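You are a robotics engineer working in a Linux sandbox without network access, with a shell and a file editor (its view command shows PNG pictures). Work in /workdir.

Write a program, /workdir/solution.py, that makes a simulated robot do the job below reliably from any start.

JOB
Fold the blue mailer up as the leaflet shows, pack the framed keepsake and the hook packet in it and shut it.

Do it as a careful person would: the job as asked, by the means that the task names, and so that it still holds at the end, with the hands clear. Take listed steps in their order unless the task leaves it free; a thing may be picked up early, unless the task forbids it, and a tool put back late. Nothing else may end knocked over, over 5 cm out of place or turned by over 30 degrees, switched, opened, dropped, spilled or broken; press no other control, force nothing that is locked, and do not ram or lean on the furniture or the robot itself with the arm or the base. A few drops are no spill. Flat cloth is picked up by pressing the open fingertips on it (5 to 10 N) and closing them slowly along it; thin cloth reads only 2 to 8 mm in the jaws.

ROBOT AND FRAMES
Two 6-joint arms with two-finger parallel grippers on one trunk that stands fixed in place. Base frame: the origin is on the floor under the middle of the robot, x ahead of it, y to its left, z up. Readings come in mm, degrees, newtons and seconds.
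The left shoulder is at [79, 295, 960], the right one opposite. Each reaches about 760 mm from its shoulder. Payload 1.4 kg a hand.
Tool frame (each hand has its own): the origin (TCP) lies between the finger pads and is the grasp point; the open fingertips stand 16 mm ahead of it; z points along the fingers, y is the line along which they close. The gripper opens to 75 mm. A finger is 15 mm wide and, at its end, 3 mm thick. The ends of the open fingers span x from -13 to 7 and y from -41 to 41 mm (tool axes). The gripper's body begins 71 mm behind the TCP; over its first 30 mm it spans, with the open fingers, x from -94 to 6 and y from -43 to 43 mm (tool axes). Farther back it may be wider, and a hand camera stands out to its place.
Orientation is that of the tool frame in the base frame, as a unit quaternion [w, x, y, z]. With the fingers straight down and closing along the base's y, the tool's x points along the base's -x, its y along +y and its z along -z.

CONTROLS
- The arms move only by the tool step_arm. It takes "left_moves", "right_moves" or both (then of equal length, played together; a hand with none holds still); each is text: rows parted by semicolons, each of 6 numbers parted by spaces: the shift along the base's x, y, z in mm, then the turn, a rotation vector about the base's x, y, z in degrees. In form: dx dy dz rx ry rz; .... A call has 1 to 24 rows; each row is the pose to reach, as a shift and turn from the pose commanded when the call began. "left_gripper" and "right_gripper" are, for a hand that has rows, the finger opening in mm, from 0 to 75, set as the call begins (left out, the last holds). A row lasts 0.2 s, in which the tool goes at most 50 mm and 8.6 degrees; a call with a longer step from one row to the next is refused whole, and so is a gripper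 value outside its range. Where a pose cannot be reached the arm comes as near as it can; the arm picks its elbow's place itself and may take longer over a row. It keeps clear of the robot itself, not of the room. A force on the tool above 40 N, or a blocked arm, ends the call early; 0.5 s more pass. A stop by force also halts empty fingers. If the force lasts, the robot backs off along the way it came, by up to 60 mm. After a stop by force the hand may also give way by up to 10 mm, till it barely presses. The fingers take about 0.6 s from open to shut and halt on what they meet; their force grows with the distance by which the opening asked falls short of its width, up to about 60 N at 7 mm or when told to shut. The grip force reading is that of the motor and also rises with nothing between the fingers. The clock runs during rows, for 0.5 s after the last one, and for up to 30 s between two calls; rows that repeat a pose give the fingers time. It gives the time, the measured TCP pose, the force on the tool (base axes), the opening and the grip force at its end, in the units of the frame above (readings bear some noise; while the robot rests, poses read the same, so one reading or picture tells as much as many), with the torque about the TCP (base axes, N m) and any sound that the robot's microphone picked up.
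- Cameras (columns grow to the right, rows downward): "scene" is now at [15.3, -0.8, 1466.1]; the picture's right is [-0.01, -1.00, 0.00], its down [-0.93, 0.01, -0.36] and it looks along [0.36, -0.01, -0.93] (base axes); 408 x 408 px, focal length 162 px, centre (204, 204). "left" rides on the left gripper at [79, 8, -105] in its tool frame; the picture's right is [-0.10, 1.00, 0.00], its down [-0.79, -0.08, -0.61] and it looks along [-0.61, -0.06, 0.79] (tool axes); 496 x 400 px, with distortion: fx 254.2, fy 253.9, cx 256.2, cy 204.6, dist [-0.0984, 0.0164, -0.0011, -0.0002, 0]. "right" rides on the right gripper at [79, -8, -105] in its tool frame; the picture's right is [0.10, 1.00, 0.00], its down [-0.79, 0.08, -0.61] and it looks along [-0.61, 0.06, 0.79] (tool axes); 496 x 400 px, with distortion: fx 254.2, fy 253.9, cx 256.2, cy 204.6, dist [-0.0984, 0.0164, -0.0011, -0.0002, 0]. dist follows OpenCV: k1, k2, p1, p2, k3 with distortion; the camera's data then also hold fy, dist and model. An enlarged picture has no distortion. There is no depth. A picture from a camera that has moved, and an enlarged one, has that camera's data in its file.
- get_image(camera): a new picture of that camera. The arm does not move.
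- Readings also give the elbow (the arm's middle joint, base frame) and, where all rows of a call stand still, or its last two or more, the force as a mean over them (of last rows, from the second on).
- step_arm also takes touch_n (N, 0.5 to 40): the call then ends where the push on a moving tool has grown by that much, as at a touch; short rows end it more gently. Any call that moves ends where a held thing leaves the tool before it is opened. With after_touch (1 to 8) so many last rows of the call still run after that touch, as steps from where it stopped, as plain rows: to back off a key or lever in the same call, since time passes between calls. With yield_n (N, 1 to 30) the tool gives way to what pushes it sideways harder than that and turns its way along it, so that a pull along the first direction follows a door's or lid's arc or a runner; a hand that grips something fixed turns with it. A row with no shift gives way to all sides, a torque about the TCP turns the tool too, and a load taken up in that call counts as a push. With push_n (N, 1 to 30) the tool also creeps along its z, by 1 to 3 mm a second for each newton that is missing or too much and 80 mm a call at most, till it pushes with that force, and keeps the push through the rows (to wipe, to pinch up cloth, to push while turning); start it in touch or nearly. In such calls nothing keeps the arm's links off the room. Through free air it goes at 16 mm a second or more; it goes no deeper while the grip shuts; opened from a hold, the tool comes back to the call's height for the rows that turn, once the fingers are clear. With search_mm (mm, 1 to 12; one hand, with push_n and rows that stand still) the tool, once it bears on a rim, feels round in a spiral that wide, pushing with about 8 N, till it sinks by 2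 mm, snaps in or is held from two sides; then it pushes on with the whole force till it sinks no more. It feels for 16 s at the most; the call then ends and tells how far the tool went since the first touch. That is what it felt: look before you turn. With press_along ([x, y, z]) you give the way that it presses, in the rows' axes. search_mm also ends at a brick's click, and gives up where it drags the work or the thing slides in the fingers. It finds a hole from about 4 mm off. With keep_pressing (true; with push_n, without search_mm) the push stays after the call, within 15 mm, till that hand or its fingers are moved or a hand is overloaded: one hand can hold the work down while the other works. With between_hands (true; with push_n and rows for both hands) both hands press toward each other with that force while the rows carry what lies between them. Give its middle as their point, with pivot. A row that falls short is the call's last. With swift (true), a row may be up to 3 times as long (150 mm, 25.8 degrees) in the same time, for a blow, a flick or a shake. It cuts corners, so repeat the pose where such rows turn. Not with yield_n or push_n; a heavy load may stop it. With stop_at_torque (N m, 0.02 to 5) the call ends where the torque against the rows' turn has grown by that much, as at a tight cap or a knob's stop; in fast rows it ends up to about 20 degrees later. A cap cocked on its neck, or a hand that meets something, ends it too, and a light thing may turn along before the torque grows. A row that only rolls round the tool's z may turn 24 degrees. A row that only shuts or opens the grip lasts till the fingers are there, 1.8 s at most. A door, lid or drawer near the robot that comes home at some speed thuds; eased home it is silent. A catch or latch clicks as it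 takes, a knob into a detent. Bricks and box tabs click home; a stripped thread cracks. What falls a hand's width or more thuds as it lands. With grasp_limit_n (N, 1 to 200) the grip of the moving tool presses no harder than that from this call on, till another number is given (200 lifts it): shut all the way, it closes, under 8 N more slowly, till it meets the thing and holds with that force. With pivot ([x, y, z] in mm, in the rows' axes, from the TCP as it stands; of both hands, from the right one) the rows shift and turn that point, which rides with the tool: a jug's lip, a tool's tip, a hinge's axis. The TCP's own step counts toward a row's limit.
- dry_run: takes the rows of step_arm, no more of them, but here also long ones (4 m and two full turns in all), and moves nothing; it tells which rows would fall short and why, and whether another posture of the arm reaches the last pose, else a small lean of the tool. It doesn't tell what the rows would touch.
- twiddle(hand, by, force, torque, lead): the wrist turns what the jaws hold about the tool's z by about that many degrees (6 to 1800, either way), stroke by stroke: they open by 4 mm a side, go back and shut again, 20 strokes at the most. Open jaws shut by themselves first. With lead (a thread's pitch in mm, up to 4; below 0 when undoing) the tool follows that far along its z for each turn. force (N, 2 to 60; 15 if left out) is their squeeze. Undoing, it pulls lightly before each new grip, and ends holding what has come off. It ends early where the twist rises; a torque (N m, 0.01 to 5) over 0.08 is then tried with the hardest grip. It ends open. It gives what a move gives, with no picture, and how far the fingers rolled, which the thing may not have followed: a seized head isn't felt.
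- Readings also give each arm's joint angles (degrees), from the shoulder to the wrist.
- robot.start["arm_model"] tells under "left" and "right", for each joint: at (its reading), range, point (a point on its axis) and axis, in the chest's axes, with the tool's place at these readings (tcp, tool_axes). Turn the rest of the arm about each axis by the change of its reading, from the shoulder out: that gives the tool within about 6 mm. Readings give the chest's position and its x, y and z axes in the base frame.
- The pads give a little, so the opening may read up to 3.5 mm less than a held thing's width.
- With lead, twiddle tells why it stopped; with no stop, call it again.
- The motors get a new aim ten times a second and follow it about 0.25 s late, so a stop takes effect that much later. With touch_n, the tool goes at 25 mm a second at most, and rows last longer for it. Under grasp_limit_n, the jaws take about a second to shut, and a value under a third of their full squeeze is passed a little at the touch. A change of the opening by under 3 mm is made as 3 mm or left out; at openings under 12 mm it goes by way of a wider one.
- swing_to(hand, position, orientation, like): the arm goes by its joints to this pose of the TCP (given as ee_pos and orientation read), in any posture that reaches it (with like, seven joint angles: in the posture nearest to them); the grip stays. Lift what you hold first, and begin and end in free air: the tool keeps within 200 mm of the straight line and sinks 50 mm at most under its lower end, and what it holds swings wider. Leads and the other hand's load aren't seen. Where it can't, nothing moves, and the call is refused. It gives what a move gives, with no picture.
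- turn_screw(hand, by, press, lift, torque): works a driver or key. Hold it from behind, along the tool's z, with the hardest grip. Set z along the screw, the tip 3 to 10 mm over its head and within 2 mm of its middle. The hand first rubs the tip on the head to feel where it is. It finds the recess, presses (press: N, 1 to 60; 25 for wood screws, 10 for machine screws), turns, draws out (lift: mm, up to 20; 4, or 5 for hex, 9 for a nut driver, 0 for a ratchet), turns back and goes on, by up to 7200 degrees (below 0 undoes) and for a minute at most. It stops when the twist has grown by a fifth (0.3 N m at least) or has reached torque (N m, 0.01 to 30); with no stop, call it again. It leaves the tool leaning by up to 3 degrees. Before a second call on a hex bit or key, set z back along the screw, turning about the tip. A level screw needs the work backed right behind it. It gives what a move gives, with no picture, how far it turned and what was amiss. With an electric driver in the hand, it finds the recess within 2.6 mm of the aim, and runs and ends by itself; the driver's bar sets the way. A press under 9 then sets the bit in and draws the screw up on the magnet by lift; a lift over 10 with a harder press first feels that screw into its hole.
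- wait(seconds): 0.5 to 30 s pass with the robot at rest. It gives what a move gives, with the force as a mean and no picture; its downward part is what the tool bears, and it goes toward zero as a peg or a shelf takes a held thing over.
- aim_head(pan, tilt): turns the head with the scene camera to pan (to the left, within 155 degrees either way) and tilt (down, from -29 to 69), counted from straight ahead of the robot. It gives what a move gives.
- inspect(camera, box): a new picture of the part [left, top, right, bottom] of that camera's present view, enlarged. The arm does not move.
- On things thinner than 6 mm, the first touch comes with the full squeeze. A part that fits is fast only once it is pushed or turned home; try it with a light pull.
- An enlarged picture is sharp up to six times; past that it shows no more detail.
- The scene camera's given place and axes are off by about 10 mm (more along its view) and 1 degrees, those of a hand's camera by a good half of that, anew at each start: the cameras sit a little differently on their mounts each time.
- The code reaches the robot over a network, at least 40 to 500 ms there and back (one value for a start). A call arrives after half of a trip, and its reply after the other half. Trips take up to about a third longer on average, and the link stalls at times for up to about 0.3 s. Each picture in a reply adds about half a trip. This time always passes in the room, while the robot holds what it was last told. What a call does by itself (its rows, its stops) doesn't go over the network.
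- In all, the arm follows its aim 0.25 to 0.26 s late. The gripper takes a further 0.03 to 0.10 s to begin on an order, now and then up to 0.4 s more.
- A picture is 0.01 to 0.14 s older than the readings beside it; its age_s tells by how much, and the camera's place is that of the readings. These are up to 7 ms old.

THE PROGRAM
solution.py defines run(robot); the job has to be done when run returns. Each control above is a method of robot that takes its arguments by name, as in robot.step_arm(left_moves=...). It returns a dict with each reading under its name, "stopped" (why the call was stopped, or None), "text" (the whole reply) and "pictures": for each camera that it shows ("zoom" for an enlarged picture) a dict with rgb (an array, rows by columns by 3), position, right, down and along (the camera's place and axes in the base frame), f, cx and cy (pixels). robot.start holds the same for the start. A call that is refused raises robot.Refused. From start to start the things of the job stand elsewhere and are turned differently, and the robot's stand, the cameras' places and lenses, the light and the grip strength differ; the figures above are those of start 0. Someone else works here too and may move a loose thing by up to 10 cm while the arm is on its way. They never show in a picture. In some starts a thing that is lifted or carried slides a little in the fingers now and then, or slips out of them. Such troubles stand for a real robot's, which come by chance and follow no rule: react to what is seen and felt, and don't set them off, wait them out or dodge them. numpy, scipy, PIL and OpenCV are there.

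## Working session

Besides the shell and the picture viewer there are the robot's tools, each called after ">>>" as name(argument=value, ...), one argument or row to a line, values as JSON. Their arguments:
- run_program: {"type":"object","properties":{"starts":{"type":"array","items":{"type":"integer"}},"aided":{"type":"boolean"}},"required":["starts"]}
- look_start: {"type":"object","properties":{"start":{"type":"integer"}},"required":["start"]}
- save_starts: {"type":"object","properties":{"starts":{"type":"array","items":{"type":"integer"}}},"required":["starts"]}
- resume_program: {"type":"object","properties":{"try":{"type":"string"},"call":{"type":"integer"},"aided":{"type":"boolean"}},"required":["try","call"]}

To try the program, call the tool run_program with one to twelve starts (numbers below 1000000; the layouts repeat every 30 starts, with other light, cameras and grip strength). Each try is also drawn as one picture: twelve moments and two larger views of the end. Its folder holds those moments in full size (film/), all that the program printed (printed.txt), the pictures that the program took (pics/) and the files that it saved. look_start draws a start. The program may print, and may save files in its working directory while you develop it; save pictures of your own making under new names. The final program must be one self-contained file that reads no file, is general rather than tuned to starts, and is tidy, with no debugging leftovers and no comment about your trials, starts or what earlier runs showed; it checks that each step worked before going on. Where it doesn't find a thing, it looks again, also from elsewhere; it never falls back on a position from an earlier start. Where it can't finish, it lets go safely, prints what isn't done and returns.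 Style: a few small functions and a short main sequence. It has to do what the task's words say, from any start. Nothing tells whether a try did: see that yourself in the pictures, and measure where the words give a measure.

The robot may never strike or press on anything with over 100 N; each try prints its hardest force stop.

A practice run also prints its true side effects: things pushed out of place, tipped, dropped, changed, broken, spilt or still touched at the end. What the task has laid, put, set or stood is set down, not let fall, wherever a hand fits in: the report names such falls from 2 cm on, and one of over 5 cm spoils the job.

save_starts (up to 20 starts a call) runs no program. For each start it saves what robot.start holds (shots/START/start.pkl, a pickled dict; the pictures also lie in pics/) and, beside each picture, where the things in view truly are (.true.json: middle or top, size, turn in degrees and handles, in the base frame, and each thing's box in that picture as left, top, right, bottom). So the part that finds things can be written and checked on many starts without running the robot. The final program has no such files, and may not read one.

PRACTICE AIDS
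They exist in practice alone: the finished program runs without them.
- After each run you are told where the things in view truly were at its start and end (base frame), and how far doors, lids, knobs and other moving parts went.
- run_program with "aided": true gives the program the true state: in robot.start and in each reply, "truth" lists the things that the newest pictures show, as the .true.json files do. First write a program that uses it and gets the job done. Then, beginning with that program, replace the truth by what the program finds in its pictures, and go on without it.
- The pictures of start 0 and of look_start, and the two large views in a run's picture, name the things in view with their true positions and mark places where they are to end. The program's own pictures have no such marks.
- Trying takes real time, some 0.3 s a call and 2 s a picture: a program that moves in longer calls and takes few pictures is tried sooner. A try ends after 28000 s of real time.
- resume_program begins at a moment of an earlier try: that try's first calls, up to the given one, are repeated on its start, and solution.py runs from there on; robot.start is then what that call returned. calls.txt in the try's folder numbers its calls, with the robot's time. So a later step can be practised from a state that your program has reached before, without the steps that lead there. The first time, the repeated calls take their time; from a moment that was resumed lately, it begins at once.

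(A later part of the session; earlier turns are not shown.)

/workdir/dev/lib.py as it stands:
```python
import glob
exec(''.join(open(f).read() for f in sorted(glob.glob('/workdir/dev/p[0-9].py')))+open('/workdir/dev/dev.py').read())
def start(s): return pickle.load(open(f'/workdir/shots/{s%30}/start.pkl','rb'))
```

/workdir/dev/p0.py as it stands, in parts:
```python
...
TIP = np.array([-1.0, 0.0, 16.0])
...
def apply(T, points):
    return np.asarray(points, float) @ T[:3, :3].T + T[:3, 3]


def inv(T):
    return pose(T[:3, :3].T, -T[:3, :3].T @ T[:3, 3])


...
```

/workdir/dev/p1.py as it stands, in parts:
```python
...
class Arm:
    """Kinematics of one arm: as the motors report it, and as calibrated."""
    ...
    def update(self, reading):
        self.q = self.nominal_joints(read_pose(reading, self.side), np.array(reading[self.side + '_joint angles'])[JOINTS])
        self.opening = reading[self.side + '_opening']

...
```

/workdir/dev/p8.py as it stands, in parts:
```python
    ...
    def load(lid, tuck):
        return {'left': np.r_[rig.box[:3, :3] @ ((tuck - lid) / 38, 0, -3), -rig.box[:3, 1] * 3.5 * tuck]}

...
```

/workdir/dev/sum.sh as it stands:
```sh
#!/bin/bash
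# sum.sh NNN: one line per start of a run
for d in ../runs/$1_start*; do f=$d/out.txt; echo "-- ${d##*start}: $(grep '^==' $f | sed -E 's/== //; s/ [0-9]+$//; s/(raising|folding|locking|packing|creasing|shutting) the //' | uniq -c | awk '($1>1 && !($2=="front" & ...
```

>>> run_program(
  starts=[300,301,302,303,304,305,306,307,308,309],
  aided=true,
)

```text
start 300: the program ran to its end; ended at 1577 s after 640 calls; force stops 0; side effects: none; picture: runs/082_start300/film.png
truly, at the start (base frame, mm): blue mailer middle [340.0, 251.0, 741.0], turned -85.0 degrees; framed keepsake middle [439.0, -239.0, 754.0], turned 145.0 degrees; blue mailer inside top [344.0, 251.0, 743.0], turned -85.0 degrees; hook packet middle [505.0, -158.0, 754.0], turned 136.0 degrees; blue mailer front wall middle [249.0, 244.0, 741.0], turned to 0.0 degrees (shut 90.0, open 0.0); blue mailer right outer wall middle [351.0, 117.0, 741.0], turned to 0.0 degrees (shut 90.0, open 0.0); blue mailer back wall middle [432.0, 258.0, 741.0], turned to -0.0 degrees (shut 90.0, open 0.0); blue mailer right front ear middle [260.0, 117.0, 741.0], turned to -0.0 degrees (shut 90.0, open 0.0); blue mailer right wall top middle [354.0, 84.0, 741.0], turned to 0.0 degrees (shut 90.0, open 0.0); blue mailer right back ear middle [441.0, 131.0, 741.0], turned to 0.0 degrees (shut 90.0, open 0.0); blue mailer left outer wall middle [330.0, 385.0, 741.0], turned to 0.0 degrees (shut 90.0, open 0.0); blue mailer left front ear middle [240.0, 371.0, 741.0], turned to -0.0 degrees (shut 90.0, open 0.0); blue mailer right inner wall middle [356.0, 51.0, 741.0], turned to 0.0 degrees (shut 90.0, open 0.0); blue mailer left back ear middle [421.0, 385.0, 741.0], turned to 0.0 degrees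 (shut 90.0, open 0.0); blue mailer left wall top middle [327.0, 418.0, 741.0], turned to 0.0 degrees (shut 90.0, open 0.0); blue mailer lid middle [522.0, 266.0, 741.0], turned to -0.0 degrees (shut 90.0, open 0.0)
truly, at the end (base frame, mm): blue mailer left wall top middle [388.0, 175.0, 803.0], turned to 81.2 degrees (shut 90.0, open 0.0); blue mailer left outer wall middle [388.0, 178.0, 772.0], turned to 89.6 degrees (shut 90.0, open 0.0); blue mailer left inner wall middle [388.0, 171.0, 774.0], turned to 98.0 degrees (shut 90.0, open 0.0); goods board middle [467.0, -204.0, 743.0], turned 141.0 degrees; blue mailer left lid wing middle [389.0, 164.0, 778.0], turned to 96.7 degrees (shut 90.0, open 0.0)
truly, parts that move: blue mailer front wall turns from 90 (shut) to 0 (open) degrees: 0 at the start, 0 to 146 on the way, 89.5 at the end; blue mailer right outer wall turns from 90 (shut) to 0 (open) degrees: 0 at the start, 0 to 90.4 on the way, 89.5 at the end; blue mailer back wall turns from 90 (shut) to 0 (open) degrees: -0 at the start, -0.9 to 143.7 on the way, 90.7 at the end; blue mailer right front ear turns from 90 (shut) to 0 (open) degrees: -0 at the start, -26.7 to 144.2 on the way, 89.5 at the end; blue mailer right wall top turns from 90 (shut) to 0 (open) degrees: 0 at the start, 0 to 98.2 on the way, 89.5 at the end; blue mailer right back ear turns from 90 (shut) to 0 (open) degrees: 0 at the start, -18 to 147.4 on the way, 89.5 at the end; blue mailer left outer wall turns from 90 (shut) to 0 (open) degrees: 0 at the start, 0 to 90.4 on the way, 89.6 at the end; blue mailer left front ear turns from 90 (shut) to 0 (open) degrees: -0 at the start, -26.7 to 145.4 on the way, 89.5 at the end

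start 301: the program ran to its end; ended at 1332 s after 551 calls; force stops 0; side effects: none; picture: runs/082_start301/film.png
truly, at the start (base frame, mm): blue mailer middle [388.0, 97.0, 741.0], turned -56.0 degrees; framed keepsake middle [455.0, -242.0, 754.0], turned 16.0 degrees; blue mailer inside top [391.0, 99.0, 743.0], turned -56.0 degrees; hook packet middle [477.0, -344.0, 754.0], turned 7.0 degrees; blue mailer front wall middle [311.0, 46.0, 741.0], turned to 0.0 degrees (shut 90.0, open 0.0); blue mailer left front ear middle [242.0, 153.0, 741.0], turned to -0.0 degrees (shut 90.0, open 0.0); blue mailer right front ear middle [383.0, -59.0, 741.0], turned to -0.0 degrees (shut 90.0, open 0.0); blue mailer left outer wall middle [314.0, 209.0, 741.0], turned to 0.0 degrees (shut 90.0, open 0.0); blue mailer back wall middle [465.0, 148.0, 741.0], turned to -0.0 degrees (shut 90.0, open 0.0); blue mailer left wall top middle [295.0, 237.0, 741.0], turned to 0.0 degrees (shut 90.0, open 0.0); goods board middle [464.0, -286.0, 743.0], turned 12.0 degrees; blue mailer right outer wall middle [462.0, -14.0, 741.0], turned to 0.0 degrees (shut 90.0, open 0.0); blue mailer right inner wall middle [499.0, -70.0, 741.0], turned to 0.0 degrees (shut 90.0, open 0.0); blue mailer right wall top middle [481.0, -43.0, 741.0], turned to 0.0 degrees (shut 90.0, open 0.0); blue mailer left back ear middle [393.0, 253.0, 741.0], turned to 0.0 degrees (shut 90.0, open 0.0); blue mailer left inner wall middle [276.0, 265.0, 741.0], turned to 0.0 degrees (shut 90.0, open 0.0)
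truly, at the end (base frame, mm): goods board middle [464.0, -286.0, 743.0], turned 12.0 degrees; blue mailer left wall top middle [396.0, 153.0, 803.0], turned to 80.7 degrees (shut 90.0, open 0.0); blue mailer left outer wall middle [397.0, 156.0, 772.0], turned to 89.6 degrees (shut 90.0, open 0.0); blue mailer left inner wall middle [396.0, 149.0, 774.0], turned to 98.6 degrees (shut 90.0, open 0.0); blue mailer left lid wing middle [397.0, 143.0, 778.0], turned to 94.2 degrees (shut 90.0, open 0.0)
truly, parts that move: blue mailer front wall turns from 90 (shut) to 0 (open) degrees: 0 at the start, 0 to 144.3 on the way, 89.4 at the end; blue mailer left front ear turns from 90 (shut) to 0 (open) degrees: -0 at the start, -22.1 to 146.9 on the way, 89.5 at the end; blue mailer right front ear turns from 90 (shut) to 0 (open) degrees: -0 at the start, -22.1 to 143.9 on the way, 89.5 at the end; blue mailer left outer wall turns from 90 (shut) to 0 (open) degrees: 0 at the start, 0 to 90.4 on the way, 89.6 at the end; blue mailer back wall turns from 90 (shut) to 0 (open) degrees: -0 at the start, -0 to 144.5 on the way, 90.7 at the end; blue mailer left wall top turns from 90 (shut) to 0 (open) degrees: 0 at the start, 0 to 99.7 on the way, 80.7 at the end; blue mailer right outer wall turns from 90 (shut) to 0 (open) degrees: 0 at the start, 0 to 90.5 on the way, 89.6 at the end; blue mailer right inner wall turns from 90 (shut) to 0 (open) degrees: 0 at the start, 0 to 110.4 on the way, 86.5 at the end

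start 302: the program ran to its end; ended at 1359 s after 615 calls; force stops 0; side effects: none; picture: runs/082_start302/film.png
truly, at the start (base frame, mm): blue mailer middle [449.0, 174.0, 741.0], turned -86.0 degrees; framed keepsake middle [644.0, -199.0, 754.0], turned -60.0 degrees; blue mailer inside top [453.0, 174.0, 743.0], turned -86.0 degrees; hook packet middle [550.0, -244.0, 754.0], turned -69.0 degrees; blue mailer left inner wall middle [436.0, 374.0, 741.0], turned to 0.0 degrees (shut 90.0, open 0.0); blue mailer left wall top middle [438.0, 341.0, 741.0], turned to 0.0 degrees (shut 90.0, open 0.0); blue mailer left front ear middle [350.0, 295.0, 741.0], turned to -0.0 degrees (shut 90.0, open 0.0); blue mailer left outer wall middle [440.0, 307.0, 741.0], turned to 0.0 degrees (shut 90.0, open 0.0); blue mailer left back ear middle [531.0, 307.0, 741.0], turned to 0.0 degrees (shut 90.0, open 0.0); blue mailer front wall middle [357.0, 168.0, 741.0], turned to 0.0 degrees (shut 90.0, open 0.0); blue mailer left lid wing middle [624.0, 300.0, 741.0], turned to 0.0 degrees (shut 90.0, open 0.0)
truly, at the end (base frame, mm): blue mailer left wall top middle [396.0, 161.0, 803.0], turned to 80.6 degrees (shut 90.0, open 0.0); blue mailer left outer wall middle [396.0, 164.0, 772.0], turned to 89.6 degrees (shut 90.0, open 0.0); blue mailer left inner wall middle [396.0, 157.0, 774.0], turned to 98.6 degrees (shut 90.0, open 0.0); blue mailer left lid wing middle [397.0, 151.0, 778.0], turned to 93.9 degrees (shut 90.0, open 0.0)
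truly, parts that move: blue mailer left inner wall turns from 90 (shut) to 0 (open) degrees: 0 at the start, 0 to 107.5 on the way, 98.6 at the end; blue mailer left wall top turns from 90 (shut) to 0 (open) degrees: 0 at the start, 0 to 99.4 on the way, 80.6 at the end; blue mailer left front ear turns from 90 (shut) to 0 (open) degrees: -0 at the start, -27.9 to 145.2 on the way, 89.5 at the end; blue mailer left outer wall turns from 90 (shut) to 0 (open) degrees: 0 at the start, 0 to 90.4 on the way, 89.6 at the end; blue mailer left back ear turns from 90 (shut) to 0 (open) degrees: 0 at the start, -18.9 to 152 on the way, 89.6 at the end; blue mailer front wall turns from 90 (shut) to 0 (open) degrees: 0 at the start, 0 to 146.8 on the way, 89.4 at the end; blue mailer left lid wing turns from 90 (shut) to 0 (open) degrees: 0 at the start, 0 to 157.3 on the way, 93.9 at the end; blue mailer back wall turns from 90 (shut) to 0 (open) degrees: -0 at the start, -0.5 to 144.3 on the way, 90.8 at the end

start 303: the program ran to its end; ended at 1432 s after 578 calls; force stops 0; side effects: none; picture: runs/082_start303/film.png
truly, at the start (base frame, mm): blue mailer middle [344.0, 115.0, 741.0], turned -63.0 degrees; framed keepsake middle [397.0, -208.0, 754.0], turned 77.0 degrees; blue mailer inside top [348.0, 117.0, 743.0], turned -63.0 degrees; hook packet middle [497.0, -240.0, 754.0], turned 68.0 degrees; blue mailer back wall middle [426.0, 157.0, 741.0], turned to -0.0 degrees (shut 90.0, open 0.0); blue mailer left outer wall middle [283.0, 235.0, 741.0], turned to 0.0 degrees (shut 90.0, open 0.0); blue mailer left back ear middle [367.0, 270.0, 741.0], turned to 0.0 degrees (shut 90.0, open 0.0); blue mailer front wall middle [263.0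, 73.0, 741.0], turned to 0.0 degrees (shut 90.0, open 0.0); blue mailer left wall top middle [268.0, 265.0, 741.0], turned to 0.0 degrees (shut 90.0, open 0.0); blue mailer lid middle [507.0, 199.0, 741.0], turned to -0.0 degrees (shut 90.0, open 0.0); blue mailer left front ear middle [206.0, 187.0, 741.0], turned to -0.0 degrees (shut 90.0, open 0.0); blue mailer right outer wall middle [406.0, -4.0, 741.0], turned to 0.0 degrees (shut 90.0, open 0.0); blue mailer left inner wall middle [253.0, 294.0, 741.0], turned to 0.0 degrees (shut 90.0, open 0.0); blue mailer right back ear middle [483.0, 43.0, 741.0], turned to 0.0 degrees (shut 90.0, open 0.0); blue mailer left lid wing middle [455.0, 301.0, 741.0], turned to 0.0 degrees (shut 90.0, open 0.0); blue mailer right front ear middle [322.0, -39.0, 741.0], turned to -0.0 degrees (shut 90.0, open 0.0)
truly, at the end (base frame, mm): goods board middle [440.0, -222.0, 743.0], turned 73.0 degrees; blue mailer left wall top middle [386.0, 168.0, 803.0], turned to 80.5 degrees (shut 90.0, open 0.0); blue mailer left outer wall middle [386.0, 171.0, 772.0], turned to 89.6 degrees (shut 90.0, open 0.0); blue mailer left inner wall middle [386.0, 164.0, 774.0], turned to 98.7 degrees (shut 90.0, open 0.0); blue mailer left lid wing middle [387.0, 158.0, 778.0], turned to 94.1 degrees (shut 90.0, open 0.0)
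truly, parts that move: blue mailer back wall turns from 90 (shut) to 0 (open) degrees: -0 at the start, -0.1 to 143.9 on the way, 90.7 at the end; blue mailer left outer wall turns from 90 (shut) to 0 (open) degrees: 0 at the start, 0 to 90.4 on the way, 89.6 at the end; blue mailer left back ear turns from 90 (shut) to 0 (open) degrees: 0 at the start, -6.7 to 146.1 on the way, 89.6 at the end; blue mailer front wall turns from 90 (shut) to 0 (open) degrees: 0 at the start, 0 to 146.2 on the way, 89.4 at the end; blue mailer left wall top turns from 90 (shut) to 0 (open) degrees: 0 at the start, 0 to 99.7 on the way, 80.5 at the end; blue mailer lid turns from 90 (shut) to 0 (open) degrees: -0 at the start, -14 to 91.5 on the way, 91.5 at the end; blue mailer left front ear turns from 90 (shut) to 0 (open) degrees: -0 at the start, -27.3 to 148.5 on the way, 89.5 at the end; blue mailer right outer wall turns from 90 (shut) to 0 (open) degrees: 0 at the start, 0 to 90.5 on the way, 89.6 at the end

start 304: the program ran to its end; ended at 1707 s after 658 calls; force stops 0; side effects: none; picture: runs/082_start304/film.png
truly, at the start (base frame, mm): blue mailer middle [381.0, 49.0, 741.0], turned -83.0 degrees; framed keepsake middle [427.0, -342.0, 754.0], turned -140.0 degrees; blue mailer inside top [385.0, 49.0, 743.0], turned -83.0 degrees; hook packet middle [366.0, -256.0, 754.0], turned -149.0 degrees; blue mailer front wall middle [290.0, 37.0, 741.0], turned to 0.0 degrees (shut 90.0, open 0.0); blue mailer right front ear middle [307.0, -89.0, 741.0], turned to -0.0 degrees (shut 90.0, open 0.0); blue mailer left front ear middle [275.0, 164.0, 741.0], turned to -0.0 degrees (shut 90.0, open 0.0); goods board middle [401.0, -305.0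, 743.0], turned -144.0 degrees; blue mailer right inner wall middle [406.0, -151.0, 741.0], turned to 0.0 degrees (shut 90.0, open 0.0); blue mailer right wall top middle [402.0, -118.0, 741.0], turned to 0.0 degrees (shut 90.0, open 0.0); blue mailer right outer wall middle [398.0, -84.0, 741.0], turned to 0.0 degrees (shut 90.0, open 0.0); blue mailer left outer wall middle [364.0, 182.0, 741.0], turned to 0.0 degrees (shut 90.0, open 0.0); blue mailer back wall middle [473.0, 60.0, 741.0], turned to -0.0 degrees (shut 90.0, open 0.0); blue mailer left wall top middle [360.0, 215.0, 741.0], turned to 0.0 degrees (shut 90.0, open 0.0); blue mailer left inner wall middle [356.0, 248.0, 741.0], turned to 0.0 degrees (shut 90.0, open 0.0); blue mailer right back ear middle [487.0, -66.0, 741.0], turned to 0.0 degrees (shut 90.0, open 0.0)
truly, at the end (base frame, mm): goods board middle [401.0, -305.0, 743.0], turned -144.0 degrees; blue mailer left wall top middle [407.0, 159.0, 803.0], turned to 80.5 degrees (shut 90.0, open 0.0); blue mailer left outer wall middle [407.0, 163.0, 772.0], turned to 89.6 degrees (shut 90.0, open 0.0); blue mailer left inner wall middle [407.0, 156.0, 774.0], turned to 98.7 degrees (shut 90.0, open 0.0); blue mailer left lid wing middle [408.0, 151.0, 778.0], turned to 91.5 degrees (shut 90.0, open 0.0)
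truly, parts that move: blue mailer front wall turns from 90 (shut) to 0 (open) degrees: 0 at the start, 0 to 143.4 on the way, 89.4 at the end; blue mailer right front ear turns from 90 (shut) to 0 (open) degrees: -0 at the start, -19.5 to 145.2 on the way, 89.5 at the end; blue mailer left front ear turns from 90 (shut) to 0 (open) degrees: -0 at the start, -19.5 to 143.3 on the way, 89.5 at the end; blue mailer right inner wall turns from 90 (shut) to 0 (open) degrees: 0 at the start, 0 to 110.4 on the way, 98.4 at the end; blue mailer right wall top turns from 90 (shut) to 0 (open) degrees: 0 at the start, 0 to 97.1 on the way, 80.8 at the end; blue mailer right outer wall turns from 90 (shut) to 0 (open) degrees: 0 at the start, -0.1 to 90.5 on the way, 89.6 at the end; blue mailer left outer wall turns from 90 (shut) to 0 (open) degrees: 0 at the start, 0 to 90.4 on the way, 89.6 at the end; blue mailer back wall turns from 90 (shut) to 0 (open) degrees: -0 at the start, -0.7 to 144.1 on the way, 90.7 at the end

start 305: the program ran to its end; ended at 1348 s after 599 calls; force stops 0; side effects: none; picture: runs/082_start305/film.png
truly, at the start (base frame, mm): blue mailer middle [458.0, 234.0, 741.0], turned -93.0 degrees; framed keepsake middle [639.0, -153.0, 754.0], turned -101.0 degrees; blue mailer inside top [462.0, 234.0, 743.0], turned -93.0 degrees; hook packet middle [537.0, -126.0, 754.0], turned -110.0 degrees; blue mailer left front ear middle [375.0, 366.0, 741.0], turned to -0.0 degrees (shut 90.0, open 0.0); blue mailer left inner wall middle [470.0, 435.0, 741.0], turned to 0.0 degrees (shut 90.0, open 0.0); blue mailer left wall top middle [468.0, 402.0, 741.0], turned to 0.0 degrees (shut 90.0, open 0.0); blue mailer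 left outer wall middle [466.0, 368.0, 741.0], turned to 0.0 degrees (shut 90.0, open 0.0); blue mailer front wall middle [367.0, 239.0, 741.0], turned to 0.0 degrees (shut 90.0, open 0.0); blue mailer left back ear middle [556.0, 356.0, 741.0], turned to 0.0 degrees (shut 90.0, open 0.0)
truly, at the end (base frame, mm): blue mailer left wall top middle [406.0, 162.0, 803.0], turned to 80.3 degrees (shut 90.0, open 0.0); blue mailer left outer wall middle [406.0, 166.0, 772.0], turned to 89.6 degrees (shut 90.0, open 0.0); blue mailer left inner wall middle [406.0, 159.0, 774.0], turned to 99.0 degrees (shut 90.0, open 0.0); blue mailer left lid wing middle [406.0, 153.0, 778.0], turned to 94.1 degrees (shut 90.0, open 0.0)
truly, parts that move: blue mailer left front ear turns from 90 (shut) to 0 (open) degrees: -0 at the start, -21.9 to 143.6 on the way, 89.5 at the end; blue mailer left inner wall turns from 90 (shut) to 0 (open) degrees: 0 at the start, 0 to 109.6 on the way, 99 at the end; blue mailer left wall top turns from 90 (shut) to 0 (open) degrees: 0 at the start, 0 to 99.7 on the way, 80.3 at the end; blue mailer left outer wall turns from 90 (shut) to 0 (open) degrees: 0 at the start, 0 to 90.4 on the way, 89.6 at the end; blue mailer front wall turns from 90 (shut) to 0 (open) degrees: 0 at the start, 0 to 144.3 on the way, 89.4 at the end; blue mailer left back ear turns from 90 (shut) to 0 (open) degrees: 0 at the start, -6.7 to 145.3 on the way, 89.6 at the end; blue mailer back wall turns from 90 (shut) to 0 (open) degrees: -0 at the start, -0 to 143.9 on the way, 90.7 at the end; blue mailer right front ear turns from 90 (shut) to 0 (open) degrees: -0 at the start, -21.9 to 141.8 on the way, 89.5 at the end

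start 306: the program ran to its end; ended at 1368 s after 561 calls; force stops 1, the hardest at 40 N; side effects: none; picture: runs/082_start306/film.png
truly, at the start (base frame, mm): blue mailer middle [372.0, 51.0, 741.0], turned -91.0 degrees; framed keepsake middle [372.0, -333.0, 754.0], turned 138.0 degrees; blue mailer inside top [376.0, 51.0, 743.0], turned -91.0 degrees; hook packet middle [447.0, -260.0, 754.0], turned 129.0 degrees; blue mailer right inner wall middle [369.0, -150.0, 741.0], turned to 0.0 degrees (shut 90.0, open 0.0); blue mailer right wall top middle [370.0, -117.0, 741.0], turned to 0.0 degrees (shut 90.0, open 0.0); goods board middle [404.0, -302.0, 743.0], turned 134.0 degrees; blue mailer right outer wall middle [370.0, -83.0, 741.0], turned to 0.0 degrees (shut 90.0, open 0.0); blue mailer right front ear middle [280.0, -75.0, 741.0], turned to -0.0 degrees (shut 90.0, open 0.0); blue mailer front wall middle [280.0, 52.0, 741.0], turned to 0.0 degrees (shut 90.0, open 0.0); blue mailer left front ear middle [283.0, 179.0, 741.0], turned to -0.0 degrees (shut 90.0, open 0.0); blue mailer right back ear middle [461.0, -78.0, 741.0], turned to 0.0 degrees (shut 90.0, open 0.0); blue mailer left outer wall middle [373.0, 185.0, 741.0], turned to 0.0 degrees (shut 90.0, open 0.0); blue mailer left wall top middle [374.0, 219.0, 741.0], turned to 0.0 degrees (shut 90.0, open 0.0); blue mailer back wall middle [464.0, 50.0, 741.0], turned to -0.0 degrees (shut 90.0, open 0.0); blue mailer left inner wall middle [374.0, 252.0, 741.0], turned to 0.0 degrees (shut 90.0, open 0.0)
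truly, at the end (base frame, mm): goods board middle [404.0, -302.0, 743.0], turned 134.0 degrees; blue mailer left wall top middle [398.0, 155.0, 803.0], turned to 80.4 degrees (shut 90.0, open 0.0); blue mailer left outer wall middle [398.0, 159.0, 772.0], turned to 89.6 degrees (shut 90.0, open 0.0); blue mailer left inner wall middle [398.0, 152.0, 774.0], turned to 98.8 degrees (shut 90.0, open 0.0); blue mailer left lid wing middle [399.0, 146.0, 778.0], turned to 92.0 degrees (shut 90.0, open 0.0)
truly, parts that move: blue mailer right inner wall turns from 90 (shut) to 0 (open) degrees: 0 at the start, 0 to 112.8 on the way, 98.1 at the end; blue mailer right wall top turns from 90 (shut) to 0 (open) degrees: 0 at the start, 0 to 98.5 on the way, 81.2 at the end; blue mailer right outer wall turns from 90 (shut) to 0 (open) degrees: 0 at the start, 0 to 90.5 on the way, 89.6 at the end; blue mailer right front ear turns from 90 (shut) to 0 (open) degrees: -0 at the start, -23.6 to 144.9 on the way, 89.5 at the end; blue mailer front wall turns from 90 (shut) to 0 (open) degrees: 0 at the start, 0 to 144.9 on the way, 89.4 at the end; blue mailer left front ear turns from 90 (shut) to 0 (open) degrees: -0 at the start, -23.6 to 144.4 on the way, 89.5 at the end; blue mailer right back ear turns from 90 (shut) to 0 (open) degrees: 0 at the start, -17.9 to 148.1 on the way, 89.6 at the end; blue mailer left outer wall turns from 90 (shut) to 0 (open) degrees: 0 at the start, 0 to 90.4 on the way, 89.6 at the end

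start 307: the program ran to its end; ended at 1295 s after 576 calls; force stops 0; side effects: none; picture: runs/082_start307/film.png
truly, at the start (base frame, mm): blue mailer middle [384.0, 87.0, 741.0], turned -97.0 degrees; framed keepsake middle [438.0, -250.0, 754.0], turned 37.0 degrees; blue mailer inside top [388.0, 87.0, 743.0], turned -97.0 degrees; hook packet middle [495.0, -339.0, 754.0], turned 28.0 degrees; blue mailer front wall middle [293.0, 98.0, 741.0], turned to 0.0 degrees (shut 90.0, open 0.0); blue mailer left front ear middle [309.0, 225.0, 741.0], turned to -0.0 degrees (shut 90.0, open 0.0); blue mailer right front ear middle [278.0, -28.0, 741.0], turned to -0.0 degrees (shut 90.0, open 0.0); blue mailer left outer wall middle [400.0, 220.0, 741.0], turned to 0.0 degrees (shut 90.0, open 0.0); blue mailer right outer wall middle [367.0, -46.0, 741.0], turned to 0.0 degrees (shut 90.0, open 0.0); blue mailer back wall middle [475.0, 76.0, 741.0], turned to -0.0 degrees (shut 90.0, open 0.0); blue mailer left wall top middle [404.0, 254.0, 741.0], turned to 0.0 degrees (shut 90.0, open 0.0); blue mailer right wall top middle [363.0, -79.0, 741.0], turned to 0.0 degrees (shut 90.0, open 0.0); blue mailer left back ear middle [489.0, 203.0, 741.0], turned to 0.0 degrees (shut 90.0, open 0.0); blue mailer left inner wall middle [408.0, 287.0, 741.0], turned to 0.0 degrees (shut 90.0, open 0.0); blue mailer right back ear middle [458.0, -50.0, 741.0], turned to 0.0 degrees (shut 90.0, open 0.0); blue mailer right inner wall middle [359.0, -112.0, 741.0], turned to 0.0 degrees (shut 90.0, open 0.0)
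truly, at the end (base frame, mm): goods board middle [463.0, -288.0, 743.0], turned 33.0 degrees; blue mailer left wall top middle [392.0, 158.0, 803.0], turned to 80.6 degrees (shut 90.0, open 0.0); blue mailer left outer wall middle [392.0, 162.0, 772.0], turned to 89.6 degrees (shut 90.0, open 0.0); blue mailer left inner wall middle [392.0, 154.0, 774.0], turned to 98.6 degrees (shut 90.0, open 0.0); blue mailer left lid wing middle [393.0, 150.0, 778.0], turned to 91.5 degrees (shut 90.0, open 0.0)
truly, parts that move: blue mailer front wall turns from 90 (shut) to 0 (open) degrees: 0 at the start, 0 to 145.1 on the way, 89.4 at the end; blue mailer left front ear turns from 90 (shut) to 0 (open) degrees: -0 at the start, -24.3 to 146.3 on the way, 89.5 at the end; blue mailer right front ear turns from 90 (shut) to 0 (open) degrees: -0 at the start, -24.3 to 142.9 on the way, 89.5 at the end; blue mailer left outer wall turns from 90 (shut) to 0 (open) degrees: 0 at the start, 0 to 90.4 on the way, 89.6 at the end; blue mailer right outer wall turns from 90 (shut) to 0 (open) degrees: 0 at the start, 0 to 90.5 on the way, 89.6 at the end; blue mailer back wall turns from 90 (shut) to 0 (open) degrees: -0 at the start, -0.2 to 144.2 on the way, 90.7 at the end; blue mailer left wall top turns from 90 (shut) to 0 (open) degrees: 0 at the start, 0 to 99.4 on the way, 80.6 at the end; blue mailer right wall top turns from 90 (shut) to 0 (open) degrees: 0 at the start, 0 to 97.6 on the way, 81.1 at the end

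start 308: the program ran to its end; ended at 1450 s after 618 calls; force stops 0; side effects: none; picture: runs/082_start308/film.png
truly, at the start (base frame, mm): blue mailer middle [484.0, 198.0, 741.0], turned -81.0 degrees; framed keepsake middle [496.0, -135.0, 754.0], turned 94.0 degrees; blue mailer inside top [488.0, 199.0, 743.0], turned -81.0 degrees; hook packet middle [601.0, -134.0, 754.0], turned 85.0 degrees; blue mailer left front ear middle [374.0, 309.0, 741.0], turned to -0.0 degrees (shut 90.0, open 0.0); blue mailer left inner wall middle [451.0, 396.0, 741.0], turned to 0.0 degrees (shut 90.0, open 0.0); blue mailer left wall top middle [457.0, 364.0, 741.0], turned to 0.0 degrees (shut 90.0, open 0.0); blue mailer left outer wall middle [462.0, 330.0, 741.0], turned to 0.0 degrees (shut 90.0, open 0.0); blue mailer front wall middle [393.0, 183.0, 741.0], turned to 0.0 degrees (shut 90.0, open 0.0); blue mailer left back ear middle [553.0, 338.0, 741.0], turned to 0.0 degrees (shut 90.0, open 0.0); goods board middle [541.0, -134.0, 743.0], turned 90.0 degrees
truly, at the end (base frame, mm): blue mailer middle [428.0, 104.0, 741.0], turned -88.0 degrees; blue mailer left wall top middle [424.0, 205.0, 803.0], turned to 80.5 degrees (shut 90.0, open 0.0); blue mailer left outer wall middle [424.0, 208.0, 772.0], turned to 89.6 degrees (shut 90.0, open 0.0); blue mailer left inner wall middle [424.0, 201.0, 774.0], turned to 98.7 degrees (shut 90.0, open 0.0); blue mailer left lid wing middle [425.0, 195.0, 778.0], turned to 93.1 degrees (shut 90.0, open 0.0); blue mailer front wall middle [366.0, 102.0, 772.0], turned to 89.4 degrees (shut 90.0, open 0.0); blue mailer tuck flap middle [370.0, 102.0, 771.0], turned to 88.1 degrees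 (shut 90.0, open 0.0); blue mailer lid middle [429.0, 104.0, 800.0], turned to 91.4 degrees (shut 90.0, open 0.0)
truly, parts that move: blue mailer left front ear turns from 90 (shut) to 0 (open) degrees: -0 at the start, -6.3 to 147.5 on the way, 89.5 at the end; blue mailer left inner wall turns from 90 (shut) to 0 (open) degrees: 0 at the start, 0 to 109.6 on the way, 98.7 at the end; blue mailer left wall top turns from 90 (shut) to 0 (open) degrees: 0 at the start, 0 to 99.7 on the way, 80.5 at the end; blue mailer left outer wall turns from 90 (shut) to 0 (open) degrees: 0 at the start, 0 to 90.4 on the way, 89.6 at the end; blue mailer front wall turns from 90 (shut) to 0 (open) degrees: 0 at the start, 0 to 137.8 on the way, 89.4 at the end; blue mailer left back ear turns from 90 (shut) to 0 (open) degrees: 0 at the start, -5.9 to 144.7 on the way, 89.6 at the end; blue mailer left lid wing turns from 90 (shut) to 0 (open) degrees: 0 at the start, 0 to 155.8 on the way, 93.1 at the end; blue mailer back wall turns from 90 (shut) to 0 (open) degrees: -0 at the start, -0.8 to 143.5 on the way, 90.7 at the end

start 309: the program ran to its end; ended at 1343 s after 621 calls; force stops 0; side effects: none; picture: runs/082_start309/film.png
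truly, at the start (base frame, mm): blue mailer middle [445.0, 162.0, 741.0], turned -114.0 degrees; framed keepsake middle [543.0, -333.0, 754.0], turned -158.0 degrees; blue mailer inside top [448.0, 160.0, 743.0], turned -114.0 degrees; hook packet middle [510.0, -233.0, 754.0], turned -167.0 degrees; blue mailer left front ear middle [414.0, 315.0, 741.0], turned to -0.0 degrees (shut 90.0, open 0.0); blue mailer front wall middle [361.0, 199.0, 741.0], turned to 0.0 degrees (shut 90.0, open 0.0); blue mailer left inner wall middle [527.0, 346.0, 741.0], turned to 0.0 degrees (shut 90.0, open 0.0); blue mailer left wall top middle [513.0, 315.0, 741.0], turned to 0.0 degrees (shut 90.0, open 0.0); blue mailer left outer wall middle [499.0, 284.0, 741.0], turned to 0.0 degrees (shut 90.0, open 0.0); goods board middle [529.0, -290.0, 743.0], turned -162.0 degrees
truly, at the end (base frame, mm): goods board middle [529.0, -290.0, 743.0], turned -162.0 degrees; blue mailer left wall top middle [408.0, 156.0, 803.0], turned to 80.8 degrees (shut 90.0, open 0.0); blue mailer left outer wall middle [408.0, 159.0, 772.0], turned to 89.6 degrees (shut 90.0, open 0.0); blue mailer left inner wall middle [408.0, 152.0, 774.0], turned to 98.5 degrees (shut 90.0, open 0.0); blue mailer left lid wing middle [409.0, 146.0, 778.0], turned to 93.7 degrees (shut 90.0, open 0.0)
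truly, parts that move: blue mailer left front ear turns from 90 (shut) to 0 (open) degrees: -0 at the start, -21.4 to 144.6 on the way, 89.5 at the end; blue mailer front wall turns from 90 (shut) to 0 (open) degrees: 0 at the start, 0 to 144.1 on the way, 89.4 at the end; blue mailer left inner wall turns from 90 (shut) to 0 (open) degrees: 0 at the start, 0 to 110.5 on the way, 98.5 at the end; blue mailer left wall top turns from 90 (shut) to 0 (open) degrees: 0 at the start, 0 to 99.7 on the way, 80.8 at the end; blue mailer left outer wall turns from 90 (shut) to 0 (open) degrees: 0 at the start, 0 to 90.4 on the way, 89.6 at the end; blue mailer left back ear turns from 90 (shut) to 0 (open) degrees: 0 at the start, -18.9 to 145.9 on the way, 89.6 at the end; blue mailer back wall turns from 90 (shut) to 0 (open) degrees: -0 at the start, -1.3 to 144.3 on the way, 90.7 at the end; blue mailer right front ear turns from 90 (shut) to 0 (open) degrees: -0 at the start, -21.4 to 140.7 on the way, 89.5 at the end
```

```bash
cd /workdir/dev; python3 tools/sl.py '082_*'; ./sum.sh 082 2>&1 | cut -c1-260 | head -50; for s in 300 301; do echo == $s; sed -n '/== locking the right/,/== locking the left/p' ../runs/082_start$s/out.txt | cut -c1-170; done; grep -B2 -A3 STOP ../runs/082_start306/out.txt | grep -v 'left the tool' | grep -B2 -A3 STOP | cut -c1-200
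```

```text
082_start300 627 56/108(1) 57/109(2) 63/110(2) 68/112(2) 74/112(2) 78/98(2) 81/97(2) -> 92 88
082_start301 536 54/110(3) 57/110(3) 63/111(3) 68/111(3) 72/111(3) 76/100(3) 78/98(3) -> 92 88
082_start302 601 54/116(0) 56/116(0) 60/116(0) 66/116(0) 68/119(0) 76/107(0) 80/97(0) -> 92 88
082_start303 564 54/112(-3) 56/113(-3) 61/113(-2) 66/113(-2) 70/115(-2) 76/100(-2) 79/98(-2) -> 92 88
082_start304 643 54/115(-2) 56/115(-1) 61/113(-1) 67/113(-1) 72/112(-1) 76/100(-1) 79/98(-1) -> 92 88
082_start305 584 52/111(-2) 52/116(-2) 58/116(-2) 63/116(-2) 66/119(-2) 73/101(-2) 78/99(-2) -> 92 88
082_start306 546 55/111(-1) 54/117(-1) 58/117(-1) 63/117(-1) 67/118(-1) 76/100(-1) 79/98(-1) -> 92 88
082_start307 562 73/108(-1) 77/99(-1) 80/97(-1) 82/96(-1) 91/88(-1) 91/88(-1) 91/88(-1) -> 92 88
082_start308 605 54/119(-1) 56/119(-1) 61/119(-1) 67/118(-1) 69/116(-1) 75/108(-1) 79/98(-1) -> 92 88
082_start309 606 54/105(-2) 56/111(-2) 62/113(-2) 67/114(-2) 72/115(-2) 75/100(-2) 78/99(-2) -> 92 88
-- 300:  3 front wall;    L=91
-- 301:    L=89
-- 302:    L=89
-- 303:  3 front wall;    L=90
-- 304:  3 front wall; 2 back wall; 3 right ears in; 2 left wing in;  right hand did not get hold of the card;  L=92
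-- 305:    L=93
-- 306:  4 front wall;    L=92
-- 307:  3 front wall;    L=92
-- 308:  2 right wall;    L=91
-- 309:    L=93
== 300
== locking the right wall 339
#343 confirm bad 0.047 moved [ 0.1 -0.4  0. ] err [-0.6 -0.2 -0.3]
   NOTE 374 heard: click, click
#377 clicks 2 | d(2 0 0) F=88 B=88 rfe=90 rbe=90? ro=90 rr=81? ri=98
#382 look bad 0.000 at [398 108   1] moved [-0.2 -0.3 -0. ] err [-1.  -0.1 -0.3] | L=-3(-3)
== locking the left wall 382
== 301
== locking the right wall 251
   STOP 280 stopped in row 3 (right hand): the held thing left the tool; the commanded pose is now the measured one
   NOTE 290 heard: click, click
#293 clicks 2 | d(5 -2 0) F=88 B=88 rfe=90 rbe=90? ro=90 rr=81? ri=98
#298 look bad 0.000 at [392 111  -1] moved [-0.8  0.7 -0.1] err [-5.3  1.6  0.2] | L=-3(-3)
== locking the left wall 298
#93 look bad 0.000 at [389  97   0] moved [-1.8  0.4  0.1] err [-0.5  0.3 -0.2] | F=1(-3)
== raising the front wall 93
   STOP 102 stopped in row 7 (left hand): the force on the tool passed its limit at 40 N (the readings are from after the stop); the commanded pose is now the measured one
#113 look bad 0.000 at [394  97  -1] moved [ 4.7  0.3 -0.5] err [ 0.2  0.6 -0.7] | F=10(-2)
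== raising the front wall 113
#130 look bad 0.000 at [397  97   0] moved [ 3.1 -0.3  0.8] err [0.3 0.2 0.2] | F=32(+0)
```

```bash
cd /workdir/dev; sed -n '/^def bend_sides/,$p' p7.py
```

```text
def bend_sides(rig):
    """Tip the mailer onto each side in turn, which leaves the outer walls standing off the table."""
    grasp = grab_front(rig)
    for side, s in SIDES.items():
        if rig.angles[f'{side} outer'] < 17:
            rig.move(left=[rolled(rig, 103 * s, a) @ grasp for a in (15, 30, 45)], push={'left': (0, 0, -2)})
            rig.call('wait', seconds=5)
            rig.move(left=[rolled(rig, 103 * s, a) @ grasp for a in (30, 15, 0)])
    let_go_front(rig)


def jaws(rig, side, place, lean, finger=0.0, u=-6, pitch=22):
    """The tool pose, leaning outward, with a point between the fingertips at a place (outward, up) beside the floor."""
    s = SIDES[side]
    return tool(rig, (u, s * place[0], place[1]), hand(0, -s * lean, pitch), TIP + (0, s * finger, 0))


def square_wall(rig, side, wall):
    """Nudge a wall that has sagged outward back upright."""
    s, t = SIDES[side], 1 if wall == 'back' else -1
    R = {'front': hand(-75 * s, 30 * s, 35), 'back': hand(8 * s, -62 * s, -10)}[wall]

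    def at(out, v=86, z=42):
        return tool(rig, (t * (63 + out), s * v, z), R, CORNER if wall == 'back' else TIP)

    come(rig, side)
    rig.move(grip={side: 0}, pace=30, **{side: [at(25, 200, 110), at(30, 130, 60), at(28)]})
    rig.move(pace=8, push={side: -t * rig.box[:3, 0]}, hold=2, **{side: at(1 if wall == 'back' else -3)})
    rig.move(pace=30, **{side: [at(25), at(28, 130, 60), at(25, 200, 110)]})


def on_chain(outer, bend, reach=48):
    """A point (outward, up) on the outside of the inner wall, with the outer wall and both top creases at these angles."""
    legs = ((61.1, outer), (6.7, outer + bend), (reach, outer + 2 * bend), (-2, outer + 2 * bend + 90))
    return np.array([103.2, CARD / 2]) + sum(length * np.array([cosd(a), sind(a)]) for length, a in legs)


def roll_side(rig, side, clicks):
    """Raise an outer wall, roll the inner wall over the ears and squeeze until its tabs are in their slots."""
    def go(way, opening=None, **options):
        rig.move(grip=None if opening is None else {side: opening}, **{side: way}, **options)

    come(rig, side)
    go(jaws(rig, side, (262, 70), 45), 0, pace=40, grasp_limit_n=200)
    go([jaws(rig, side, (250, 22), 45), jaws(rig, side, (217, 18), 45)])
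    go([jaws(rig, side, on_chain(a, bend), 45 + a / 5, -2) for a, bend in ((22, 0), (36, 2), (50, 4), (62, 8), (72, 14))], pace=12)
    for opening in (20, 40, 62):
        go(jaws(rig, side, on_chain(72, 14), 60, -opening / 2 - 2), opening, rows=2)
    for outer, bend, height in ((80, 24, 50), (85, 35, 48), (88, 47, 46), (90, 58, 40), (90, 70, 29)):
        lower = np.array([105 + height * cosd(outer), height])
        out, down = lower - on_chain(outer, bend)
        opening = np.hypot(out, down)
        go(jaws(rig, side, lower, np.degrees(np.arctan2(-down, out)), opening / 2), opening, pace=10, rows=3)
    go(jaws(rig, side, (105, 22), 0, 13), 26, pace=10, rows=3, push={side: (0, 0, -3)})
    astride = jaws(rig, side, (100, 25), 0)
    for squeeze in (12, 16, 20):
        go(astride, 0, hold=6, grasp_limit_n=45)
        go(astride, 14, hold=3, grasp_limit_n=200)
        go(astride, 0, hold=6, grasp_limit_n=squeeze)
        for force in (8, 14, 19, 24):
            if rig.clicks < clicks:
                go(raised(astride, -4), push={side: (0, 0, -force)}, hold=2)
        go(astride, rows=3)
        go(astride, 20, hold=2, grasp_limit_n=200)
        if rig.clicks >= clicks:
            break
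    go([jaws(rig, side, (100, 85), 0), aside(rig, side)])


def lock_side(rig, side, clicks):
    """Square the front and back walls, then roll one side wall over their ears until so many clicks have been heard."""
    hold_floor(rig, OTHER[side])
    for wall in ('back', 'front'):
        if rig.angles[wall] < 88 and side == 'right':
            square_wall(rig, side, wall)
    roll_side(rig, side, clicks)
    stand_back(rig, OTHER[side])
    if rig.clicks >= clicks:
        rig.angles.update({f'{side} {name}': angle for name, angle in LOCKED.items()}, front=89, back=90)
```

```bash
cd /workdir/dev; cat > tools/rw.py <<'EOF'
exec(open('/workdir/dev/lib.py').read())
for d in sorted(sum([glob.glob('/workdir/runs/'+g) for g in sys.argv[1:]],[])):
    try: states,_=pickle.load(open(d+'/states.pkl','rb'))
    except Exception: continue
    txt=open(d+'/out.txt').read(); m=re.search(r'== creasing the tuck flap (\d+)',txt)
    if not m: continue
    last=None; out=[]
    for n in sorted(states):
        if n<int(m[1]): continue
        st,ad,_,true,things=pickle.loads(states[n]); now=tuple(round(true[k]) for k in ('right outer','right rim','right inner'))
        if now!=last:
            a=Arm.__new__(Arm); a.__dict__.update(ad['right']); Bi=inv(st['box']); e=apply(Bi@a.true(),TIP)-apply(Bi@a.goal,TIP)
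            out.append('%d:%d/%d/%d'%(n,*now)+(' p%d e%s'%(a.push[2],np.round(e).astype(int)) if a.push[2] else '')); last=now
    print(d.split('runs/')[1],'; '.join(out))
EOF
python3 tools/rw.py '082_*' '081_*' '063_start24*'; grep -n -i 'NOTE\|SOUND' ../runs/082_start301/out.txt ../runs/082_start300/out.txt | cut -c1-140
```

```text
063_start241 561:90/80/99; 572:90/81/99 p-9 e[-2 -1  2]; 602:90/81/98 p-4 e[-1  0  3]
063_start242 521:90/81/98
063_start243 528:90/80/99
063_start245 545:90/81/98; 614:90/82/98
063_start246 474:90/80/99
063_start248 502:90/80/99
063_start249 528:90/82/97
081_start295 640:90/82/98
082_start300 563:90/81/98; 574:90/88/92 p-18 e[-9  0 -4]; 575:90/89/91 p-18 e[-9  0 -4]; 578:90/90/91 p-18 e[-9  0 -5]; 580:90/90/90 p-18 e[-9  0 -4]; 581:90/91/90 p-18 e[-9  0 -4]; 587:90/90/90
082_start301 470:90/81/98; 481:90/83/96 p-18 e[-4 -4 -3]; 482:90/85/95 p-18 e[-5 -4 -3]; 488:90/85/94 p-18 e[-4 -4 -3]; 489:90/86/93 p-18 e[-3 -4 -3]; 508:90/91/89 p-18 e[-2 -2 -1]; 509:90/92/89 p-18 e[-2 -2 -1]; 521:90/92/88 p-18 e[1 1 4]; 530:90/93/88 p-18 e[-2 -2 -1]; 531:90/93/87 p-18 e[-2 -2 -1]; 537:90/94/86 p-18 e[-1 -1 -1]; 541:90/93/86
082_start302 535:90/80/99; 546:90/85/94 p-18 e[-8 -4 -6]; 547:90/86/94 p-18 e[-8 -4 -6]; 550:90/87/94 p-18 e[-8 -4 -6]; 552:90/87/93 p-18 e[-8 -4 -6]; 556:90/87/92 p-18 e[-7 -3 -6]
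082_start303 505:90/81/99; 568:90/81/98
082_start304 569:90/81/98
082_start305 517:90/80/99; 528:90/86/94 p-18 e[-5 -5 -4]; 529:90/87/93 p-18 e[-5 -4 -5]; 538:90/87/92 p-18 e[-4 -4 -4]
082_start306 481:90/81/98
082_start307 483:90/80/99; 545:90/81/99 p-18 e[-2 -1  1]; 563:90/81/98 p-18 e[-2 -3 -3]
082_start308 544:90/79/100; 605:90/79/101 p-18 e[-8 -3 -9]
082_start309 540:90/80/99
../runs/082_start301/out.txt:37:   NOTE 290 heard: click, click
../runs/082_start301/out.txt:41:   NOTE 320 heard: click, click
../runs/082_start300/out.txt:45:   NOTE 374 heard: click, click
../runs/082_start300/out.txt:50:   NOTE 412 heard: click, click
```

```bash
cd /workdir/dev; cat > tools/rw2.py <<'EOF'
exec(open('/workdir/dev/lib.py').read())
for d in sorted(sum([glob.glob('/workdir/runs/'+g) for g in sys.argv[1:]],[])):
    states,_=pickle.load(open(d+'/states.pkl','rb')); log=pickle.load(open(d+'/log.pkl','rb'))
    cl=[x[0] for x in log if 'click' in x[3]['text']]
    for c in cl:
        kw=log[c-1][2]; side='left' if 'left_moves' in kw else 'right'; out=[]
        for n in range(c-4,c+3):
            st,ad,_,true,things=pickle.loads(states[n]); names=[t['name'] for t in log[n-1][3].get('truth',[])]
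            out.append('%s%.1f%s/%.1f%s p%d'%('*' if n==c else '',true[side+' rim'],'' if f'blue mailer {side} wall top' in names else '?',true[side+' inner'],'' if f'blue mailer {side} inner wall' in names else '?',ad[side]['push'][2]))
        print(d[-3:],side[0],' '.join(out))
EOF
python3 tools/rw2.py '082_*'; grep -n LOCKED p*.py | head -2
```

```text
300 r 69.9/110.1 p0 70.0/110.1 p-8 70.8/109.3 p-14 71.8/108.3 p-19 *81.5/98.9 p-24 81.5/98.9 p0 81.3/97.9 p0
300 l 69.2/110.9 p0 69.8/110.2 p-8 70.9/109.2 p-14 73.6/106.6 p-19 *81.1/99.3 p-24 81.1/99.3 p0 81.1/98.1 p0
301 r 69.4/109.2 p0 70.2/109.9 p0 70.3/109.8 p-8 74.8/105.5 p-14 *80.8/99.6 p-19 80.8/99.6 p0 80.8/98.4 p0
301 l 99.7/29.1 p0 99.4/57.0 p-3 72.6/107.5 p0 79.4/99.8 p0 *80.4/100.0 p0 80.4/100.0 p0 80.6/98.7 p0
302 r 98.7/60.1 p-3 68.8/111.2 p0 69.8/106.0 p0 70.7/109.4 p0 *80.3/100.1 p-8 80.3/100.1 p0 80.3/98.9 p0
302 l 99.4/35.9 p0 99.4/58.8 p-3 72.6/107.5 p0 78.6/100.6 p0 *80.4/100.0 p0 80.4/100.0 p0 80.5/98.7 p0
303 r 69.4/109.1 p0 70.0/110.0 p0 70.5/109.6 p-8 72.4/107.7 p-14 *80.7/99.7 p-19 80.7/99.7 p0 80.5/98.7 p0
303 l 71.5/108.6 p0 69.4/109.2 p0 70.6/109.4 p0 72.1/108.0 p-8 *80.6/99.8 p-14 80.6/99.8 p0 80.5/98.8 p0
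304 r 69.4/109.2 p0 70.1/110.0 p0 70.1/109.9 p-8 76.8/103.5 p-14 *80.8/99.6 p-19 80.8/99.6 p0 80.7/98.6 p0
304 l 99.7/30.7 p0 99.2/58.5 p-3 72.6/107.6 p0 78.7/100.5 p0 *80.1/100.2 p0 80.1/100.2 p0 80.3/98.9 p0
305 r 69.6/110.5 p0 69.4/109.1 p0 70.2/109.8 p0 79.8/100.6 p-8 *80.2/100.2 p-14 80.2/100.2 p0 80.0/99.2 p0
305 l 69.4/109.2 p0 70.5/109.6 p0 70.7/109.4 p-8 79.8/100.5 p-14 *80.3/100.1 p-19 80.2/100.1 p0 80.2/99.0 p0
306 r 67.1/112.8 p0 67.1/112.8 p-8 67.9/112.1 p-14 76.2/104.1 p-19 *80.9/99.5 p-24 80.9/99.5 p0 80.9/98.3 p0
306 l 99.4/32.2 p0 99.4/59.1 p-3 72.4/107.8 p0 78.5/100.6 p0 *80.2/100.2 p0 80.2/100.2 p0 80.3/98.9 p0
307 r 69.1/110.9 p0 69.7/107.1 p0 69.6/110.4 p0 77.7/102.6 p-8 *80.4/100.0 p-14 80.4/100.0 p0 80.3/98.9 p0
307 l 99.4/59.0 p-3 73.3/106.9 p0 78.9/100.3 p0 79.8/100.5 p0 *80.3/100.0 p-8 80.3/100.0 p0 80.5/98.7 p0
308 r 73.6/106.6 p-8 73.7/106.4 p-14 73.8/106.4 p-19 79.9/100.4 p-24 *80.0/100.3 p0 79.0/100.2 p0 79.0?/100.2 p0
308 l 77.6/102.7 p0 77.7/101.5 p0 78.8/101.5 p0 79.1/101.2 p-8 *80.4/100.0 p-14 80.4/100.0 p0 80.4/98.8 p0
309 r 70.0/110.1 p0 70.2/109.9 p-8 79.2/101.2 p-14 80.1/100.3 p-19 *80.5/99.9 p-24 80.5/99.9 p0 80.3/98.9 p0
309 l 69.4/109.1 p0 70.1/110.0 p0 70.1/109.9 p-8 71.6/108.5 p-14 *80.7/99.6 p-19 80.7/99.6 p0 80.7/98.5 p0
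p7.py:6:LOCKED = {'outer': 90, 'rim': 81, 'inner': 99, 'front ear': 90, 'back ear': 90}
p7.py:117:        rig.angles.update({f'{side} {name}': angle for name, angle in LOCKED.items()}, front=89, back=90)
```

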